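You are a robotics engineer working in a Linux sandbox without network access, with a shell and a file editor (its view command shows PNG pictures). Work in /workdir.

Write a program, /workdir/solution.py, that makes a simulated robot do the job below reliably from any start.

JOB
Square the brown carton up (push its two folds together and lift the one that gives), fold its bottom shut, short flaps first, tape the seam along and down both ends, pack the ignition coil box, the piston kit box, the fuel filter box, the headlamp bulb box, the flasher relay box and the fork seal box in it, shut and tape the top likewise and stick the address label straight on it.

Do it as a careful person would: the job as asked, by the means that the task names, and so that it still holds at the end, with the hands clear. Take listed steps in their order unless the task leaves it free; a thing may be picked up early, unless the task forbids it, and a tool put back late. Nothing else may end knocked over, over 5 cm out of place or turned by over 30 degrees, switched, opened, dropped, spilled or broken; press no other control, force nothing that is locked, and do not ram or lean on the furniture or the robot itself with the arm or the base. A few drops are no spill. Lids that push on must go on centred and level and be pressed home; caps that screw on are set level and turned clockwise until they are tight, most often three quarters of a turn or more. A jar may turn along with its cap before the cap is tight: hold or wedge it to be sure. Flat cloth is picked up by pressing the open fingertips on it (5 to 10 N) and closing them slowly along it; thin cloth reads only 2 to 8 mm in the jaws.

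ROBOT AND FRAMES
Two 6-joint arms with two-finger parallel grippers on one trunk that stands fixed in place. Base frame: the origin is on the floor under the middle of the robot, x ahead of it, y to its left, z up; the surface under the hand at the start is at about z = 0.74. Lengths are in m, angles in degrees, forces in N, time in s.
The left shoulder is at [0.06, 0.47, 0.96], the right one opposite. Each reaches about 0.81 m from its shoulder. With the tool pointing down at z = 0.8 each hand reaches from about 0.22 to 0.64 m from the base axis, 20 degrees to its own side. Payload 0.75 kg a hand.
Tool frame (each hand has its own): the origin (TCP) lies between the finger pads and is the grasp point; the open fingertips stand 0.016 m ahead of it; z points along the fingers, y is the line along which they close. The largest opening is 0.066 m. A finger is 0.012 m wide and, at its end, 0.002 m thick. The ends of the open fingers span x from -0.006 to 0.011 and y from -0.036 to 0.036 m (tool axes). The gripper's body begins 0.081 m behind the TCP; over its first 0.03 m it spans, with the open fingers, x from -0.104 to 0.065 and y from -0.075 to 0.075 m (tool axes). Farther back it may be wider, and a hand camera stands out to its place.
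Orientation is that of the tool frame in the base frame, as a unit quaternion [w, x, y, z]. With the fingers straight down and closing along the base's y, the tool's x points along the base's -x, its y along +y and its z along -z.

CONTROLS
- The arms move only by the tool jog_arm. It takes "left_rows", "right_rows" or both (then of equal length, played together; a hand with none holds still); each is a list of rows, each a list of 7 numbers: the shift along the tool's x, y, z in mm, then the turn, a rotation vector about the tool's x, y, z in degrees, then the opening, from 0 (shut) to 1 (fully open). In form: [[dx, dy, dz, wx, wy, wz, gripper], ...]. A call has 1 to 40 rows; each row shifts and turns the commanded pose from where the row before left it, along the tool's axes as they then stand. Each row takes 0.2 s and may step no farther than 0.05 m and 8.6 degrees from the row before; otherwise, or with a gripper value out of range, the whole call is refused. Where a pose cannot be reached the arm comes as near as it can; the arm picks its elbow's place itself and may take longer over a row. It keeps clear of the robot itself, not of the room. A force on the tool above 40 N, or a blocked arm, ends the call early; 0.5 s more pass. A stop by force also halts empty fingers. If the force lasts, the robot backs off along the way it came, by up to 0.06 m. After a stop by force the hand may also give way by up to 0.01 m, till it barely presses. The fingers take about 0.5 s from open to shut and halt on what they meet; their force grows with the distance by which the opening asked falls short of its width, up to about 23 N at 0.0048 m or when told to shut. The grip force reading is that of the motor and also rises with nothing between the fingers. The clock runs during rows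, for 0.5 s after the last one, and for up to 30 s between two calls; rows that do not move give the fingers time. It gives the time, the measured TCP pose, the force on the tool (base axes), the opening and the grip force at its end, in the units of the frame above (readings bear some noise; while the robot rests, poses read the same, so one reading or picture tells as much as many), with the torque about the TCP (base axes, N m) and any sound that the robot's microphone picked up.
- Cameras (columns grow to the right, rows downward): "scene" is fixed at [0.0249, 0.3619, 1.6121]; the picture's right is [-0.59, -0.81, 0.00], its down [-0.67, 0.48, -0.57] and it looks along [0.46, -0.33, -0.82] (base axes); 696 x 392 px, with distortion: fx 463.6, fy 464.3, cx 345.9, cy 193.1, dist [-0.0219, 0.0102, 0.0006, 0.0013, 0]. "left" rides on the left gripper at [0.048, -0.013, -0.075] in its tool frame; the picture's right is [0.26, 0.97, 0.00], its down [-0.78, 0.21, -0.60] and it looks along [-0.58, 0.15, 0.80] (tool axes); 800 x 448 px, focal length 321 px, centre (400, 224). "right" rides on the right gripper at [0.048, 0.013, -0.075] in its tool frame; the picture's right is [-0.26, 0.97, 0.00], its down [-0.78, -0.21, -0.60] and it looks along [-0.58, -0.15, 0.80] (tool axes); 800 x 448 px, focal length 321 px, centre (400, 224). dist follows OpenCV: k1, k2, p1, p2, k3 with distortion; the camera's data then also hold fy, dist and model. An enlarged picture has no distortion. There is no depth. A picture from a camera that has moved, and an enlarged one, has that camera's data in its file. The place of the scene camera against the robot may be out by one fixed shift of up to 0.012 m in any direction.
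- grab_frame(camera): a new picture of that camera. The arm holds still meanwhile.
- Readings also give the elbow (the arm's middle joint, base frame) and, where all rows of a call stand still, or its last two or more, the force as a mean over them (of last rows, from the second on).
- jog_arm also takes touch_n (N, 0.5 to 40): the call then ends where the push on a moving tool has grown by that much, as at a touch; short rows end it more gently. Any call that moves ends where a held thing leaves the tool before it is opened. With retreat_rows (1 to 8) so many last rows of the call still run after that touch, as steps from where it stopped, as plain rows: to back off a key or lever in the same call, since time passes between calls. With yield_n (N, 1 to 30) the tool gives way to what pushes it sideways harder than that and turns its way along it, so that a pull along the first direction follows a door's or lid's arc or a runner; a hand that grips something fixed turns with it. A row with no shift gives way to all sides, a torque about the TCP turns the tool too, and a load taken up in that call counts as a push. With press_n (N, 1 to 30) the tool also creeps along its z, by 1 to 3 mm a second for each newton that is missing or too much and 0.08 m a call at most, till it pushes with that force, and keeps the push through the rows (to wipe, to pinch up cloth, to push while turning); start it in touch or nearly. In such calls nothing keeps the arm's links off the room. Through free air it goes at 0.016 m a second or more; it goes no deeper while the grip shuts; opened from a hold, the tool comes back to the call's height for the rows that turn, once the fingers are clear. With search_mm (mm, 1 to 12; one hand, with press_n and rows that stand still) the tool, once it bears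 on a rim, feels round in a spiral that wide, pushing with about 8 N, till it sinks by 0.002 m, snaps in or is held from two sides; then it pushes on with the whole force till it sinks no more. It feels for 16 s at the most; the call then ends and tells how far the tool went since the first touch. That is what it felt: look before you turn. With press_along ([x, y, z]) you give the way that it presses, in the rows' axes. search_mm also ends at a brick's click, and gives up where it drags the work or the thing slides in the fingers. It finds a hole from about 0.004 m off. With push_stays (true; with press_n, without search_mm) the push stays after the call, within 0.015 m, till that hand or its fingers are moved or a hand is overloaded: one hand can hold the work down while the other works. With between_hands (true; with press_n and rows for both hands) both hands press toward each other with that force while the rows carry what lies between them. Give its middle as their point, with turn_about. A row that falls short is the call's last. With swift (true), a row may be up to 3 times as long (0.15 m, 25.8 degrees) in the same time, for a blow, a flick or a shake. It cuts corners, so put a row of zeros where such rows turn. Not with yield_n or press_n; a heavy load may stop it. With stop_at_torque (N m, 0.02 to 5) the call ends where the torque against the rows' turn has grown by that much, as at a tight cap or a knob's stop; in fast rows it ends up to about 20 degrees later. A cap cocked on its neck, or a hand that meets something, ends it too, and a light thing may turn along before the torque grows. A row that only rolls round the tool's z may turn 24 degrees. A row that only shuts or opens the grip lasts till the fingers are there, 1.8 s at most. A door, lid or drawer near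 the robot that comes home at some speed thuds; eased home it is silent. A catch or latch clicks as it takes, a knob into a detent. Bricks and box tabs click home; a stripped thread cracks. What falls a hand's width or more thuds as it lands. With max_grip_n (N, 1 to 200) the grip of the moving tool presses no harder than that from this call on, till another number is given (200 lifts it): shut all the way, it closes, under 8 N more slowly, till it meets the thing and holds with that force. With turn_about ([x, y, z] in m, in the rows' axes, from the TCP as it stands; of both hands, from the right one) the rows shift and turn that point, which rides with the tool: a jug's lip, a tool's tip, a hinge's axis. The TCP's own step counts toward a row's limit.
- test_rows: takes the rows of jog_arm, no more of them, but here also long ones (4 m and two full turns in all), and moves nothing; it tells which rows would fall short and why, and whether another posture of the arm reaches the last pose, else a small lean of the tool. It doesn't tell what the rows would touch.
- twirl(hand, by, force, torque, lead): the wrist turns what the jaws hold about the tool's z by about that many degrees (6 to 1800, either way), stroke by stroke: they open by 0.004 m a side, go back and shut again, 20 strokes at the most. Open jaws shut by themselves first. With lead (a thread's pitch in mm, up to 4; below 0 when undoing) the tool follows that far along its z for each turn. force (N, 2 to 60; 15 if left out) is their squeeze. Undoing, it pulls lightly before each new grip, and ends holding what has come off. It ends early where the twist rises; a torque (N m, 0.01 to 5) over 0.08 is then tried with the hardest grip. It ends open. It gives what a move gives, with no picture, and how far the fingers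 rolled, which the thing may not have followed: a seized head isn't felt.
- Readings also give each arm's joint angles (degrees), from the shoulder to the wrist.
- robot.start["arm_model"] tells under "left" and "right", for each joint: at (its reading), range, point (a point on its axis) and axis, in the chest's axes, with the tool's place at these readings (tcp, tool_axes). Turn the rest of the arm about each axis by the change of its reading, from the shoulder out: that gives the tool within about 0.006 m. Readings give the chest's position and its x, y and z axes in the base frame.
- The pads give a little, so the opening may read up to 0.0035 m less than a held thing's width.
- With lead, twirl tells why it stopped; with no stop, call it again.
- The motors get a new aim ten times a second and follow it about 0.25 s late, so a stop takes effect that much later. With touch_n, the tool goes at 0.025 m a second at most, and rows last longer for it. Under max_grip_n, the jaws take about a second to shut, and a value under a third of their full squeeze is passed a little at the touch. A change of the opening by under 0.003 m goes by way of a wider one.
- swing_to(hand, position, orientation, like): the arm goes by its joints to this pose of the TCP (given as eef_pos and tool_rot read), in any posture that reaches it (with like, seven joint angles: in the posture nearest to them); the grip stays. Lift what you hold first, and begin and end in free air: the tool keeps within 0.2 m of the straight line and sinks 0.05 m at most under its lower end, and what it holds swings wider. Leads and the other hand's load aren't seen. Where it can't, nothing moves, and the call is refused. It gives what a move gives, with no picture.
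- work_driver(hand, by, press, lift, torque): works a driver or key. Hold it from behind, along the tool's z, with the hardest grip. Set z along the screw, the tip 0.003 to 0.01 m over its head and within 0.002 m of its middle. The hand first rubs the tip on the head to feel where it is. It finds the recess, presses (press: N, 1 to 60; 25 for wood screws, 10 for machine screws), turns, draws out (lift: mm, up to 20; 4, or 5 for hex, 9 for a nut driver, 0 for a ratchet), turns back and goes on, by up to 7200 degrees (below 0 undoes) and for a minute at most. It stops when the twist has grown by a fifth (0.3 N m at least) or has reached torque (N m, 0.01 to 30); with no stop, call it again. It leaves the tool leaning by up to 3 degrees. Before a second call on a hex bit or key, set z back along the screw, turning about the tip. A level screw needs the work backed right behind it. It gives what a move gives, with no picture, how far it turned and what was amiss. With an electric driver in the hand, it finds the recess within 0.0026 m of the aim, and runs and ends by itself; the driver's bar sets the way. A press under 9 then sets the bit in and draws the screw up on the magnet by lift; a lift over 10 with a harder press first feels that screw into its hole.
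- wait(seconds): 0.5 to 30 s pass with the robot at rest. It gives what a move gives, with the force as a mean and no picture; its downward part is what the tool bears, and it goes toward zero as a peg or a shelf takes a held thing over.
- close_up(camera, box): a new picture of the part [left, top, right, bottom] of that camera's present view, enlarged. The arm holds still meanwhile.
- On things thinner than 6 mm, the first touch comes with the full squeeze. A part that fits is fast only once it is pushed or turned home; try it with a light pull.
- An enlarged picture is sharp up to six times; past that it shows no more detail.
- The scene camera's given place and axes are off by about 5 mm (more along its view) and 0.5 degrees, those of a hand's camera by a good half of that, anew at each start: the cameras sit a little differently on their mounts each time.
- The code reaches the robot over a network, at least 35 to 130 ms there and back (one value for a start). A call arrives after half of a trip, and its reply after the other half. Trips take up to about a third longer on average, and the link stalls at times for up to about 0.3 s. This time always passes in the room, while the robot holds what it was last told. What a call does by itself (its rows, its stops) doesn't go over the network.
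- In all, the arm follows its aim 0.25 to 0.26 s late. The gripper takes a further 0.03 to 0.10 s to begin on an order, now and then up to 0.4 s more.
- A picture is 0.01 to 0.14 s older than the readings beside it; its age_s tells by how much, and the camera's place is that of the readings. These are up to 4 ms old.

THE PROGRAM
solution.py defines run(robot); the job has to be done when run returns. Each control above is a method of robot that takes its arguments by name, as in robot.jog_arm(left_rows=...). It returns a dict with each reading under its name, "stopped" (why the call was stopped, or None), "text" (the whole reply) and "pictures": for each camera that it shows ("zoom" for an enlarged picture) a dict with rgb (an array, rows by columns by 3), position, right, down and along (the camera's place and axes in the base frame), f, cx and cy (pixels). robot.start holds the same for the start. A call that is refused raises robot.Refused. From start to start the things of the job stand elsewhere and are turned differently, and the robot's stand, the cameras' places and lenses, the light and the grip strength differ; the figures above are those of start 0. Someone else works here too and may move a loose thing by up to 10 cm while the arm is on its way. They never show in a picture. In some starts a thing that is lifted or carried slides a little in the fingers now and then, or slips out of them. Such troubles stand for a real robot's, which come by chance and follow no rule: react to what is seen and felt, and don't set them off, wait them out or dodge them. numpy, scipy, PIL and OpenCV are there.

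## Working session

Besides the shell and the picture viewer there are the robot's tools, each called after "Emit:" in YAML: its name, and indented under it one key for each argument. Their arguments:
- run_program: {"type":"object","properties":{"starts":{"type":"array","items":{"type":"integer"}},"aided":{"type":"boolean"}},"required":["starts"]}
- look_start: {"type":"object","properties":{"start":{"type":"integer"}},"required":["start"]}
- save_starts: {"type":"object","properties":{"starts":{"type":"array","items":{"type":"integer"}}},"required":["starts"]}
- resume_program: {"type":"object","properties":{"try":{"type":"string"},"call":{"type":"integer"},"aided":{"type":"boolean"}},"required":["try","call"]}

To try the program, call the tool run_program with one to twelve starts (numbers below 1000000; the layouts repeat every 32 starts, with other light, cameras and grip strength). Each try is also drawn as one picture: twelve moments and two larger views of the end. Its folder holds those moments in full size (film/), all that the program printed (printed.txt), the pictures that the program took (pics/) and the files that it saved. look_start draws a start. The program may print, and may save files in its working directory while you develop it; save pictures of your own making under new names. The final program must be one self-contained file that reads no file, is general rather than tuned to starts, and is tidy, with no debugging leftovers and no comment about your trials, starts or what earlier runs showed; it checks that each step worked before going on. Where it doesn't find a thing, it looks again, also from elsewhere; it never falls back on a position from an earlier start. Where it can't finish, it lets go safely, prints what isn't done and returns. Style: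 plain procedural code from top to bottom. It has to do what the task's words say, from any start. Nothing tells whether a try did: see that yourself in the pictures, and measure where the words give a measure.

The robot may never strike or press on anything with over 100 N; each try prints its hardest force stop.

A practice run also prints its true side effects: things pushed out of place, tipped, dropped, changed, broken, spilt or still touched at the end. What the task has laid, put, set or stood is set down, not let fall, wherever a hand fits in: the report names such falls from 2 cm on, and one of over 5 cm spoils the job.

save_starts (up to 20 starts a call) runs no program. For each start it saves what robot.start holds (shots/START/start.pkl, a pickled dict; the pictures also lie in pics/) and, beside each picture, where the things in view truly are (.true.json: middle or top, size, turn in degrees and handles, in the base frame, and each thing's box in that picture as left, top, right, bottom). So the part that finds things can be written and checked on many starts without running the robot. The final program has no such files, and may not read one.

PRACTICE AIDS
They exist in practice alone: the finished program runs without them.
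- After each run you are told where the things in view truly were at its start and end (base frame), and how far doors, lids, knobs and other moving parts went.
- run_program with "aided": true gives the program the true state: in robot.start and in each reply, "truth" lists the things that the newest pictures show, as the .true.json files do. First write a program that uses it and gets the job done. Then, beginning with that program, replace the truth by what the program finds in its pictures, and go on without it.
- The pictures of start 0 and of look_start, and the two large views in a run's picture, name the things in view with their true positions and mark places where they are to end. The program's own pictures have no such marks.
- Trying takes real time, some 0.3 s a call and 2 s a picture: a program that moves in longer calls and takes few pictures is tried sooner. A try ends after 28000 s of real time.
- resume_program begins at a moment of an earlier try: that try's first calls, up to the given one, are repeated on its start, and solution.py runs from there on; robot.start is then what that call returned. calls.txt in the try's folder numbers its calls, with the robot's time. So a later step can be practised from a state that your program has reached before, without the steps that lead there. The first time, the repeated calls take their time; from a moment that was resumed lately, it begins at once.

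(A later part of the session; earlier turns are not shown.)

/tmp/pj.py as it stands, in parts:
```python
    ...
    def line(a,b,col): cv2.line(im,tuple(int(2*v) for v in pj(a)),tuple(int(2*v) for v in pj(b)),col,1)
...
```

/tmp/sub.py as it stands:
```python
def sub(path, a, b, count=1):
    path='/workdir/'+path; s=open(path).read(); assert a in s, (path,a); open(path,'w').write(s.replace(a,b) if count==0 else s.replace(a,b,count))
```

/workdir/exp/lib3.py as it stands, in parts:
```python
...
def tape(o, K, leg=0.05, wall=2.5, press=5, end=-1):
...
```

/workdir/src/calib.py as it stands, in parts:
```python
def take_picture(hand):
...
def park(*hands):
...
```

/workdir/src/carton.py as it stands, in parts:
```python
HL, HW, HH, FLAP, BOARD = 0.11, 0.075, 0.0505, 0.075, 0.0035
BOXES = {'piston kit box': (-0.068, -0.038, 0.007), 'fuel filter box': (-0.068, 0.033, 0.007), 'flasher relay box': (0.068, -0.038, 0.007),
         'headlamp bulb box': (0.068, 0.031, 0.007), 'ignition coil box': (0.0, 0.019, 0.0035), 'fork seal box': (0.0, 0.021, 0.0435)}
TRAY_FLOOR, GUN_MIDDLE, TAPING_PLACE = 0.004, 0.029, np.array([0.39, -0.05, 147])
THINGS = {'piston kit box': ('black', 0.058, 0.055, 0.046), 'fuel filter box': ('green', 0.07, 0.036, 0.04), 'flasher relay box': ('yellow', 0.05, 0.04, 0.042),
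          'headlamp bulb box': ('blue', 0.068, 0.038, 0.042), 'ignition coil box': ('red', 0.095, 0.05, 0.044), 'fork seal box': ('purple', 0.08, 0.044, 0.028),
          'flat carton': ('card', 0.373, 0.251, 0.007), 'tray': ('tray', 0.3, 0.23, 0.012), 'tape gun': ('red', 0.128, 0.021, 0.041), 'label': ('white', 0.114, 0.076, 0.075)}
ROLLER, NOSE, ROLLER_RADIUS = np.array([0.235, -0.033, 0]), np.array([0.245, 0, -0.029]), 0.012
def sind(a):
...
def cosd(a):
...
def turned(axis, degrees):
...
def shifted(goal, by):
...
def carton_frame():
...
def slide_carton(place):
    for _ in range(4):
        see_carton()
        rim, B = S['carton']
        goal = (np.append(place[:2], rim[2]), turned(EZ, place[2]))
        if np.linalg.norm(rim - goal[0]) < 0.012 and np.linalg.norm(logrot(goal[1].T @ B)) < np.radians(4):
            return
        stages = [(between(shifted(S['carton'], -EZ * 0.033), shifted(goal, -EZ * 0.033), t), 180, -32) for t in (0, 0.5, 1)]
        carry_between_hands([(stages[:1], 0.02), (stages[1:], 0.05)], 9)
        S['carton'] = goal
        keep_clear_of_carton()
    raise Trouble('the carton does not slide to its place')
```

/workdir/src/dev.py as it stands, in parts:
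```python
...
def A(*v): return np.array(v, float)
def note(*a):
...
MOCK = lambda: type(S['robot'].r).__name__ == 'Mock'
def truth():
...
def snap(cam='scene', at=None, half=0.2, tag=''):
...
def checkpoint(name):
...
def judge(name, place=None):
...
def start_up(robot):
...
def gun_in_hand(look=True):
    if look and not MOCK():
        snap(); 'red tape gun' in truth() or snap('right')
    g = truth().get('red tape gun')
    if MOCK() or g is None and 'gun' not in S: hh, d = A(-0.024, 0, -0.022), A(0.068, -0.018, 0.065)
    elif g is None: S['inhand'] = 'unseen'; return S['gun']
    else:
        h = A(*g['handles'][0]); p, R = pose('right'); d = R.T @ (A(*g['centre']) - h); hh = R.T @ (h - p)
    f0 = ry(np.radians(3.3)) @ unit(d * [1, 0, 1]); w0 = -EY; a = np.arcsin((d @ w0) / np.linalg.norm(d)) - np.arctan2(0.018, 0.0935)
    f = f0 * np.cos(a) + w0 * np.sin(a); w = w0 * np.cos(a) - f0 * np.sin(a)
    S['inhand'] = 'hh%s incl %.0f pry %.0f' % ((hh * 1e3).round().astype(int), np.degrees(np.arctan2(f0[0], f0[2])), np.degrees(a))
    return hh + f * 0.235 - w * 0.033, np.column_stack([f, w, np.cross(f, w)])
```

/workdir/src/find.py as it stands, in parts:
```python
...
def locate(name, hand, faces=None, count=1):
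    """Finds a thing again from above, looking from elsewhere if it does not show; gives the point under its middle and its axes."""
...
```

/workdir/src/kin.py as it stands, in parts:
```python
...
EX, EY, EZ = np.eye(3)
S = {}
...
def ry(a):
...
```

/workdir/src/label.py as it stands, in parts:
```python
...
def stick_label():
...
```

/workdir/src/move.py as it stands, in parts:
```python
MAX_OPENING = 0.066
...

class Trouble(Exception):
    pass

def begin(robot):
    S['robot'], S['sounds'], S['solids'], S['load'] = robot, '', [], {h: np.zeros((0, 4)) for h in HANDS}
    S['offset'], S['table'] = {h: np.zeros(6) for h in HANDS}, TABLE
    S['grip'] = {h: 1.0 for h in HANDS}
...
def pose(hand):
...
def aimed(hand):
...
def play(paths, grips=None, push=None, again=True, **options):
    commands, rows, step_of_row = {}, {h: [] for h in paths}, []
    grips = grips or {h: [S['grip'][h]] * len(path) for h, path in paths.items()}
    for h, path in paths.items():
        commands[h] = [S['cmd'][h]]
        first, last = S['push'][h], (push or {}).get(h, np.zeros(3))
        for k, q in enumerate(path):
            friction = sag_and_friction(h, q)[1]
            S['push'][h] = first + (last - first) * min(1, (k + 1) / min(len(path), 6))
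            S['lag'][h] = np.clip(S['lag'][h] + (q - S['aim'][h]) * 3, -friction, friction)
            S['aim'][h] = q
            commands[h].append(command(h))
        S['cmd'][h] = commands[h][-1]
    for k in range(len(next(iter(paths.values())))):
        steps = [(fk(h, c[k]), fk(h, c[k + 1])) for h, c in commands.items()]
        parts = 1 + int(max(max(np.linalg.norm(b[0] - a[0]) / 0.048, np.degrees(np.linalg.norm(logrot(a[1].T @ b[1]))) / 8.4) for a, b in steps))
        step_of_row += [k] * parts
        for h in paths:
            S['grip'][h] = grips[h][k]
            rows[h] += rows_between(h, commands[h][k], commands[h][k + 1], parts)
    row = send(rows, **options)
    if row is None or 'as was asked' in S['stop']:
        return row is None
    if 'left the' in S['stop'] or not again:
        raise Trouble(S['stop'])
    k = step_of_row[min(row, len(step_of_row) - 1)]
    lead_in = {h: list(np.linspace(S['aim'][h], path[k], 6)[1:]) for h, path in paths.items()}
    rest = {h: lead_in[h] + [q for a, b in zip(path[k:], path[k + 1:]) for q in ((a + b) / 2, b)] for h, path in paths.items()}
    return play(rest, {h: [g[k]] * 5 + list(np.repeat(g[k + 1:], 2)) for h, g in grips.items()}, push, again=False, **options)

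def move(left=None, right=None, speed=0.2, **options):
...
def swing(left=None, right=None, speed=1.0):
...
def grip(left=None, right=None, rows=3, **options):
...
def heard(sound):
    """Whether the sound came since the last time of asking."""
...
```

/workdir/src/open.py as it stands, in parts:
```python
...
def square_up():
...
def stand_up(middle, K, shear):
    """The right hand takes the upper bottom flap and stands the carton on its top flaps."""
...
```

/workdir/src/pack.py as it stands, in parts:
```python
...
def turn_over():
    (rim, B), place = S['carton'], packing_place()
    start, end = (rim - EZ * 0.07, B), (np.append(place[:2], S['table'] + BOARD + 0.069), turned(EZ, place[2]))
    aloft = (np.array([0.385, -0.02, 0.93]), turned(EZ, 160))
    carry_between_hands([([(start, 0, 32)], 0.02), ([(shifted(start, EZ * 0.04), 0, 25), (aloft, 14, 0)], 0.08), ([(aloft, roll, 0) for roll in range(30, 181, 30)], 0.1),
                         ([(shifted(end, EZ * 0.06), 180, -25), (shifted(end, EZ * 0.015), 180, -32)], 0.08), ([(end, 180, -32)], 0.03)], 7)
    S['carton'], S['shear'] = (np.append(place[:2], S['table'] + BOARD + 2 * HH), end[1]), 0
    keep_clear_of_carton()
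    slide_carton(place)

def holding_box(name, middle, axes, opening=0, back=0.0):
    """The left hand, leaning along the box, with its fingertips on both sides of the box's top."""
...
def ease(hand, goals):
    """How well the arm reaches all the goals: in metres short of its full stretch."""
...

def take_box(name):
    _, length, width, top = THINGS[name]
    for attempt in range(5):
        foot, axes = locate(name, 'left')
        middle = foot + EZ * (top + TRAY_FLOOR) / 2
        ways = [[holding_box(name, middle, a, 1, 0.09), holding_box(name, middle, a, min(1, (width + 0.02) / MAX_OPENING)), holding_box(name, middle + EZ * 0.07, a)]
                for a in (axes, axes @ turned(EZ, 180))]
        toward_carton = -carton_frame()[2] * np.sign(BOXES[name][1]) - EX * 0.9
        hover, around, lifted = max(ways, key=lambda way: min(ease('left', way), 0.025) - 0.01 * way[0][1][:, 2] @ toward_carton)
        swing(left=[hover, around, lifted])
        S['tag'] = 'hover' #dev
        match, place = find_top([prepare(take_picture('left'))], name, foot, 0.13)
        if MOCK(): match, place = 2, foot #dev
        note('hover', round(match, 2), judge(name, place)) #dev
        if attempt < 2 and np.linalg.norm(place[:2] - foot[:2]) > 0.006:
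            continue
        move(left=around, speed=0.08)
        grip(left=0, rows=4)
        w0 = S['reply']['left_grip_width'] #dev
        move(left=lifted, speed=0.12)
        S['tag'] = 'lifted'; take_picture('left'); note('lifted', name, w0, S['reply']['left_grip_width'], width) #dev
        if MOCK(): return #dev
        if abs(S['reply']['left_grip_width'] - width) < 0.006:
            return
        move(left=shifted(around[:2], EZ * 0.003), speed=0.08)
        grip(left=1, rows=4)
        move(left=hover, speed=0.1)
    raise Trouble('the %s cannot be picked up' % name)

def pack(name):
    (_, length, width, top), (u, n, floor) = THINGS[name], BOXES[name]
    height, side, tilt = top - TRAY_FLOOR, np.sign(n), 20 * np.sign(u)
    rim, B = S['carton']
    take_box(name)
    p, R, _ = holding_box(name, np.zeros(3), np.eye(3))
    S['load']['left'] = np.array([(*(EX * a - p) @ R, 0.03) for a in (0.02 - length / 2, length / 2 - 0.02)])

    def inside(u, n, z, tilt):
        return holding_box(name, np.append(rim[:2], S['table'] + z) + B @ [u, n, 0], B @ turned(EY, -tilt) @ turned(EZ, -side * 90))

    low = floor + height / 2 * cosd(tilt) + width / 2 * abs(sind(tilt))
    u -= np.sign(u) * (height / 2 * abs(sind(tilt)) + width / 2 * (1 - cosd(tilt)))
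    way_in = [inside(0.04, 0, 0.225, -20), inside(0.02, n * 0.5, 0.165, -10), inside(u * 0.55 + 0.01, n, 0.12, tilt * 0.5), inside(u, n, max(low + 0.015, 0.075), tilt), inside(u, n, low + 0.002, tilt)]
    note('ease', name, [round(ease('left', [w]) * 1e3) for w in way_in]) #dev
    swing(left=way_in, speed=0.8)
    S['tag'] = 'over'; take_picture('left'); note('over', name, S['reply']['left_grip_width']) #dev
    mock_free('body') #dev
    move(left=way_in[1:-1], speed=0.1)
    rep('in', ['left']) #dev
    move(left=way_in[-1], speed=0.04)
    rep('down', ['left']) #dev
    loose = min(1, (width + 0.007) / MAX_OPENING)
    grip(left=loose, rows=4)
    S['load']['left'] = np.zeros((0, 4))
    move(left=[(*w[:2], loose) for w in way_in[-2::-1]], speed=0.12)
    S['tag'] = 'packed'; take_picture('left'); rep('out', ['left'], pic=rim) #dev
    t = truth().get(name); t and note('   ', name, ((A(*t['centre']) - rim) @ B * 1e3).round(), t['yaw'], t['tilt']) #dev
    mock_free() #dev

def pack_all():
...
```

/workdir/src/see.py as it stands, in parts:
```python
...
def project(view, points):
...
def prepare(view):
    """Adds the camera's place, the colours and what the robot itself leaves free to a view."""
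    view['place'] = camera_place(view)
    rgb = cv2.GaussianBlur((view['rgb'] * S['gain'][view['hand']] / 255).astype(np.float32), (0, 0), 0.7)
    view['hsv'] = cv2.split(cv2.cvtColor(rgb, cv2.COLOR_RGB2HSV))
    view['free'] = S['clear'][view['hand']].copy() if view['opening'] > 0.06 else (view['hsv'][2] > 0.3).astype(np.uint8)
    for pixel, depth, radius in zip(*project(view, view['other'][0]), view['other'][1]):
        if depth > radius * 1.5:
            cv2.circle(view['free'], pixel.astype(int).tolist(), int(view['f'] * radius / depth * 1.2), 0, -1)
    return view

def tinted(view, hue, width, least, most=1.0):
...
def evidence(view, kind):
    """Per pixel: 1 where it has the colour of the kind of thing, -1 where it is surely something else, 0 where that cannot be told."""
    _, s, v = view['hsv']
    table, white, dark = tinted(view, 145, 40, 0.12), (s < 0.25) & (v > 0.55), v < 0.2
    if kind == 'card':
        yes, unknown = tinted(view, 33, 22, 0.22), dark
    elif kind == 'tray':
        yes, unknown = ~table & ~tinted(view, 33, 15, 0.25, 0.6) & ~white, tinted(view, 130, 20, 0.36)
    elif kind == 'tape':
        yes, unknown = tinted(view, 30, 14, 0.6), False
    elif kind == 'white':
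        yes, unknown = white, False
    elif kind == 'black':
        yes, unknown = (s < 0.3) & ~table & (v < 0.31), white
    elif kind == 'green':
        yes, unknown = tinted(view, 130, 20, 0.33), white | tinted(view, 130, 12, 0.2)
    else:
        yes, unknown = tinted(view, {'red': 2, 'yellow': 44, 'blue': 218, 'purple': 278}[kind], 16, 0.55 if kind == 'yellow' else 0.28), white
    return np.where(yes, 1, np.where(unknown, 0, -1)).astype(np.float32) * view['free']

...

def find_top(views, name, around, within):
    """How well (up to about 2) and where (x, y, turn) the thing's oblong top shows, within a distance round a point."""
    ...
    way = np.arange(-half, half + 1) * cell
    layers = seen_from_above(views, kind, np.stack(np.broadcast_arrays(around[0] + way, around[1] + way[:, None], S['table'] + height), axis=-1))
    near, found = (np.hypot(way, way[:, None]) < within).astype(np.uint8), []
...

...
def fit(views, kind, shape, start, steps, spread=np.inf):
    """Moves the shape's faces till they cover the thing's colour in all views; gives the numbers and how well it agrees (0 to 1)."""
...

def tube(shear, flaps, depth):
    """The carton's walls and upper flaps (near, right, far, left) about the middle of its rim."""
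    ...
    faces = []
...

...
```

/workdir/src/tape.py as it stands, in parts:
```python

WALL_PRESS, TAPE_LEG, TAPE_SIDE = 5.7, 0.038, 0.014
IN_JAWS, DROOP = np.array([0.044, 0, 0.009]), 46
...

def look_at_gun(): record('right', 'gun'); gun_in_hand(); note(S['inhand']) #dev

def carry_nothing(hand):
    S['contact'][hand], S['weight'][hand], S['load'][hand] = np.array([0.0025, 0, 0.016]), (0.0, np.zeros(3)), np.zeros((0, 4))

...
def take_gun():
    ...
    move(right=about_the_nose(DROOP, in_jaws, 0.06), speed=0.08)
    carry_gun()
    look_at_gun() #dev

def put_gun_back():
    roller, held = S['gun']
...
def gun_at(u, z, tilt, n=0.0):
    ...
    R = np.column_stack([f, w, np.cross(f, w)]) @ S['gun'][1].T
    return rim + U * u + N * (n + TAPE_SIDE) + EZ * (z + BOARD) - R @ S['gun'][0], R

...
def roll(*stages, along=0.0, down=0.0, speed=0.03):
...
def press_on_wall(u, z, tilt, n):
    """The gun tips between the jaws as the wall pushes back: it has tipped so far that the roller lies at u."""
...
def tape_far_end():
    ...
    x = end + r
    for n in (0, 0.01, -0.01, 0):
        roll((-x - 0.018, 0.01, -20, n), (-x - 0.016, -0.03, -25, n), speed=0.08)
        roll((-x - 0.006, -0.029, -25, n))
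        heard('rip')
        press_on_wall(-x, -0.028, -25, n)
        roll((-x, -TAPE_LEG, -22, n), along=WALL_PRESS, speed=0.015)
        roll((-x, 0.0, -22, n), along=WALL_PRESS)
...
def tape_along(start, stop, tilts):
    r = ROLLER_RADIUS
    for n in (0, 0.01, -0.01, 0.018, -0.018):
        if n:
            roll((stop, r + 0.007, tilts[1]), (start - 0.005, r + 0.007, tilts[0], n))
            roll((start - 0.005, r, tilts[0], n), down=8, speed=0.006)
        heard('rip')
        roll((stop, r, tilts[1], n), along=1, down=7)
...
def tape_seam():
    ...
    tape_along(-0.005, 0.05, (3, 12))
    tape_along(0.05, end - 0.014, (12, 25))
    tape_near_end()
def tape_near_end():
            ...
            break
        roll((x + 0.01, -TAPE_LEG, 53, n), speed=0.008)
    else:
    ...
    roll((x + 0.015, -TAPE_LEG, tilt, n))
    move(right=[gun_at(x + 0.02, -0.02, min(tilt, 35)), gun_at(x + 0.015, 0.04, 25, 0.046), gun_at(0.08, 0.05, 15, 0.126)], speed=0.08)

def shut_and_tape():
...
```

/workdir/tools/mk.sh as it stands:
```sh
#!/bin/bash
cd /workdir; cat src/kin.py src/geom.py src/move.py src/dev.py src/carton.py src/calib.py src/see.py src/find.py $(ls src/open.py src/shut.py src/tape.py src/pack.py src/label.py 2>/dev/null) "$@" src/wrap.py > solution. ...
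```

```bash
cd /workdir && cat > /tmp/e.py <<'EOF'
exec(open('/workdir/tools/sub.py').read())
sub('src/move.py', """class Trouble(Exception):
    pass
""", """class Trouble(Exception):
    pass

class Slipped(Trouble):
    pass
""")
sub('src/move.py', """    if 'left the' in S['stop'] or not again:
        raise Trouble(S['stop'])
""", """    if 'left the' in S['stop']:
        raise Slipped('a thing has slipped out of the fingers')
    if not again:
        raise Trouble(S['stop'])
""")
sub('src/see.py', """    view['free'] = S['clear'][view['hand']].copy() if view['opening'] > 0.06 else (view['hsv'][2] > 0.3).astype(np.uint8)
    for pixel, depth, radius in zip(*project(view, view['other'][0]), view['other'][1]):
        if depth > radius * 1.5:
            cv2.circle(view['free'], pixel.astype(int).tolist(), int(view['f'] * radius / depth * 1.2), 0, -1)
    return view
""", """    view['free'] = np.ones(rgb.shape[:2], np.uint8)
    if view['opening'] > 0.06:
        view['free'] &= S['clear'][view['hand']]
        for pixel, depth, radius in zip(*project(view, view['other'][0]), view['other'][1]):
            if depth > radius * 1.5:
                cv2.circle(view['free'], pixel.astype(int).tolist(), int(view['f'] * radius / depth * 1.2), 0, -1)
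    return view
""")
sub('src/see.py', "tinted(view, 30, 14, 0.6), False", "tinted(view, 30, 14, 0.6), v < 0.3")
sub('src/see.py', "def find_top(views, name, around, within):", "def find_top(views, name, around, within, lift=0.0):")
sub('src/see.py', "S['table'] + height), axis=-1))", "S['table'] + lift + height), axis=-1))")
sub('src/see.py', """def tube(shear""", """def band(line, width):
    return np.array([[(*a, -width / 2), (*a, width / 2), (*b, width / 2), (*b, -width / 2)] for a, b in zip(line, line[1:])])

def ring(middle, radius):
    return [middle + radius * np.array([cosd(angle), sind(angle)]) for angle in np.arange(17) * 22.5]

def tube(shear""")
sub('src/carton.py', "180, -32) for t in", "180, -40) for t in")
sub('src/pack.py', "(shifted(end, EZ * 0.015), 180, -32)], 0.08), ([(end, 180, -32)], 0.03)]", "(shifted(end, EZ * 0.015), 180, -38)], 0.08), ([(end, 180, -38)], 0.03)]")
s=open('/workdir/src/pack.py').read()
a=s.index('def take_box'); b=s.index('def pack(name)')
s=s[:a]+'''def box_is_off(name, foot, most, lift=0.0):
    S['tag'] = 'check' #dev
    if MOCK(): return False #dev
    match, place = find_top([prepare(take_picture('left'))], name, foot, 0.06, lift)
    note('check', lift, round(match, 2), ((place[:2] - foot[:2]) * 1e3).round(), judge(name, place)) #dev
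    return match > 1.3 and np.linalg.norm(place[:2] - foot[:2]) > most

def take_box(name):
    _, length, width, top = THINGS[name]
    for _ in range(6):
        foot, axes = locate(name, 'left')
        middle, loose = foot + EZ * (top + TRAY_FLOOR) / 2, min(1, (width + 0.02) / MAX_OPENING)
        ways = [[holding_box(name, middle, a, 1, 0.09), holding_box(name, middle, a, 1, 0.05), holding_box(name, middle, a, loose), holding_box(name, middle + EZ * 0.05, a)]
                for a in (axes, axes @ turned(EZ, 180))]
        toward_carton = -carton_frame()[2] * np.sign(BOXES[name][1]) - EX * 0.9
        hover, near, around, lifted = max(ways, key=lambda way: min(ease('left', way), 0.025) - 0.01 * way[0][1][:, 2] @ toward_carton)
        swing(left=[hover, around, lifted])
        move(left=near, speed=0.08)
        if not box_is_off(name, foot, 0.006) and move(left=around, speed=0.025, touch_n=13):
            grip(left=0, rows=4)
            if MOCK(): return move(left=lifted, speed=0.1) #dev
            note('gripped', name, S['reply']['left_grip_width'], width) #dev
            if abs(S['reply']['left_grip_width'] - width) < 0.006:
                move(left=lifted, speed=0.1)
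                if not box_is_off(name, foot, 0.015, 0.05):
                    return
                move(left=around[:2], speed=0.05)
            grip(left=loose, rows=4)
        move(left=hover[:2], speed=0.08)
    raise Trouble('the %s cannot be picked up' % name)

'''+s[b:]
open('/workdir/src/pack.py','w').write(s)

s=open('/workdir/src/tape.py').read()
a=s.index('WALL_PRESS'); b=s.index('def look_at_gun')
s=s[:a]+'''WALL_PRESS, TAPE_LEG = 5.7, 0.038
IN_JAWS, DROOP = np.array([0.044, 0, 0.009]), 46
TAPE = np.vstack([band(line, 0.048) for line in (ring([0.131, 0.025], 0.054), ring(ROLLER[:2], ROLLER_RADIUS), [(0.17, 0.025), ROLLER[:2]])])

def gun_in_jaws(slant, along, across, pry):
    """The roller's place and the gun's axes in the tool frame: the gun hangs slanted between the jaws, tipped sideways by pry."""
    forward = np.array([sind(slant), 0, cosd(slant)])
    level = np.column_stack([forward, -EY, np.cross(forward, -EY)])
    G = level @ turned(EZ, pry)
    return level @ [along, 0, across] + G @ (ROLLER - EX * 0.033), G

def carry_gun(pry):
    roller, G = S['gun'] = gun_in_jaws(*S['hanging'], pry)
    S['pry'], S['contact']['right'], S['weight']['right'] = pry, roller, (4.5, roller + G @ [-0.11, 0.045, 0])
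    S['load']['right'] = np.array([(*(roller + G @ [a, b, 0]), r) for a, b, r in
                                   ((0, 0.005, 0.03), (-0.105, 0.062, 0.06), (-0.05, 0.02, 0.03), (-0.24, 0.04, 0.02), (-0.28, 0.04, 0.02))])

def see_gun_in_jaws():
    """The left hand, which holds the flaps down, sees between its fingers how the gun hangs."""
    S['tag'] = 'jaws' #dev
    view, (p, R) = prepare(take_picture('left')), pose('right')
    if MOCK(): return #dev

    def shape(x):
        roller, G = gun_in_jaws(*x, S['pry'])
        return ((TAPE - ROLLER) @ G.T + roller) @ R.T + p

    x, agrees = max((fit([view], 'tape', shape, S['hanging'] + [by, 0, 0], [1, 0.003, 0.003], np.array([12, 0.007, 0.004])) for by in (0, -9, 9)), key=lambda found: found[1])
    gun_in_hand(); note('jaws', round(agrees, 2), x, S['inhand']) #dev
    if agrees > 0.65:
        S['hanging'] = x
        carry_gun(S['pry'])

'''+s[s.index('def carry_nothing'):]
s=s.replace("""    carry_gun()
    look_at_gun() #dev
""","""    S['hanging'] = np.array([DROOP, 0.0, 0.0])
    carry_gun(0)
""")
s=s.replace("N * (n + TAPE_SIDE) + EZ","N * n + EZ")
s=s.replace("""    for n in (0, 0.01, -0.01, 0):
        roll((-x - 0.018, 0.01, -20, n), (-x""","""    for n in (0, 0, 0.01, -0.01):
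        roll((-x - 0.018, 0.04, -10, 0.005), speed=0.06)
        see_gun_in_jaws()
        roll((-x - 0.018, 0.01, -20, n), (-x""")
s=s.replace("""    look_at_gun() #dev
    roll((-end - 0.03, 0.04, -10))
""","")
s=s.replace("""    for n in (0, 0.01, -0.01, 0.018, -0.018):
        if n:
            roll((stop, r + 0.007, tilts[1]), (start - 0.005, r + 0.007, tilts[0], n))
            roll((start - 0.005, r, tilts[0], n), down=8, speed=0.006)
""","""    for attempt, n in enumerate((0, 0, 0.012, -0.012, 0.024, -0.024)):
        if attempt:
            back = max(start - 0.025, 0.008 - HL)
            roll((stop, r + 0.007, tilts[1]))
            if stop < 0:
                see_gun_in_jaws()
            roll((back, r + 0.007, tilts[0], n))
            roll((back, r, tilts[0], n), down=8, speed=0.006)
""")
s=s.replace("end - 0.014","end - 0.009")
s=s.replace("""    for n in (0, 0.01, -0.01, 0):
        roll((x + 0.005, -0.006, 60 if n == 0 else 53, n))
        heard('rip')
        press_on_wall(x, -0.007, 60 if n == 0 else 53, n)
        roll((x, -0.014, 53, n), along=-WALL_PRESS, speed=0.015)
""","""    for n in (0, 0.012, -0.012, 0.024, -0.024):
        roll((x + 0.005, -0.018, 58, n))
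        heard('rip')
        press_on_wall(x, -0.02, 58, n)
        roll((x, -0.02, 53, n), along=-WALL_PRESS, speed=0.015)
""")
s=s.replace("roll((x + 0.01, -TAPE_LEG, 53, n), speed=0.008)","roll((x + 0.01, -TAPE_LEG, 55, n), speed=0.008)")
s=s.replace("25, 0.046), gun_at(0.08, 0.05, 15, 0.126)","25, 0.05), gun_at(0.08, 0.05, 15, 0.13)")
open('/workdir/src/tape.py','w').write(s)
sub('src/dev.py', "f0 = ry(np.radians(3.3)) @", "f0 = ry(np.radians(0.5)) @")
EOF
python3 /tmp/e.py
cat > exp/e54.py <<'EOF'
def job():
    stand_up(*square_up()); checkpoint('stood')
    shut_and_tape()
    turn_over(); checkpoint('turned')
    pack_all()
    shut_and_tape()
    stick_label(); snap()

def where(name):
    snap(); t = truth().get(name)
    if not t: return 'unseen'
    return '%s yaw %s tilt %s z %s' % (t['centre'], t['yaw'], t['tilt'], t.get('foot_top_z'))

def slips():
    S['carton'] = (A(0.39, -0.05, 0.9), turned(EZ, 147)); home = None
    for k in range(6):
        try:
            take_gun(); home = home or S['gun place']; gun_in_hand(); a = S['inhand']
            swing(right=[gun_at(-0.1, 0.04, 0), gun_at(0, 0, 0)], speed=0.7); gun_in_hand(); b = S['inhand']
            move(right=[gun_at(-0.1, 0, 0), gun_at(0.1, 0, 20), gun_at(-0.05, 0, 0)], speed=0.04); gun_in_hand()
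            note('GUN', a, '|', b, '|', S['inhand'])
            S['gun place'] = home; put_gun_back()
        except Slipped:
            note('SLIP gun', pose('right')[0], S['reply']['right_grip_width'], S['reply']['text'][:600], where('red tape gun'))
            carry_nothing('right'); grip(right=1); move(right=shifted(aimed('right'), EZ * 0.04)); note('later', where('red tape gun'))
        except Trouble as e:
            note('TROUBLE', e); break
    carry_nothing('right'); park('right')
    for k in range(3):
        for name in BOXES:
            try:
                take_box(name); up = aimed('left'); t0 = truth().get(name)
                move(left=[shifted(up, A(-0.03, 0, 0.1)), shifted(up, A(-0.05, -0.06, 0.1)), shifted(up, A(-0.03, 0, 0.1)), up], speed=0.06)
                S['tag'] = 'after'; take_picture('left'); t1 = truth().get(name)
                note('BOX', name, t0 and t1 and (((A(*t1['centre']) - t0['centre']) * 1e3).round(), t0['tilt'], t1['tilt']))
                move(left=shifted(up, -EZ * 0.049), speed=0.06); grip(left=min(1, (THINGS[name][2] + 0.015) / 0.066)); move(left=shifted(up, EZ * 0.02), speed=0.1)
            except Slipped:
                note('SLIP', name, pose('left')[0], S['reply']['left_grip_width'], where(name))
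                grip(left=1); move(left=shifted(aimed('left'), EZ * 0.04)); note('later', where(name))
            except Trouble as e:
                note('TROUBLE', e)

def run(robot):
    start_up(robot)
    c = S['seen']['ignition coil box']['centre'][:2]
    if min(np.linalg.norm(A(*c) - p) for p in ((0.329, 0.421), (0.588, 0.358), (0.546, 0.339))) < 0.002: slips()
    else: job()
EOF
tools/mk.sh exp/e54.py; tools/m.sh 12 3 17 | grep -v 'q5\|test line\|body.: 0\|fold_\|hold_again\|pack '; tail -3 /tmp/mock/log.txt | cut -c1-200
```

```text
WARN call 373 {'left jump': -2} | tape_seam move(left=[shifted(across, EZ * 0.02), shifted(aside, EZ * 0.02), shif
mock ok, t=1163
WARN call 372 {'left jump': -2} | tape_seam move(left=[shifted(across, EZ * 0.02), shifted(aside, EZ * 0.02), shif
mock ok, t=1136
mock ok, t=928
876 BOX headlamp bulb box (array([0., 0., 0.]), 0, 0)
900 BOX ignition coil box (array([0., 0., 0.]), 0, 0)
923 BOX fork seal box (array([0., 0., 0.]), 0, 0)
```

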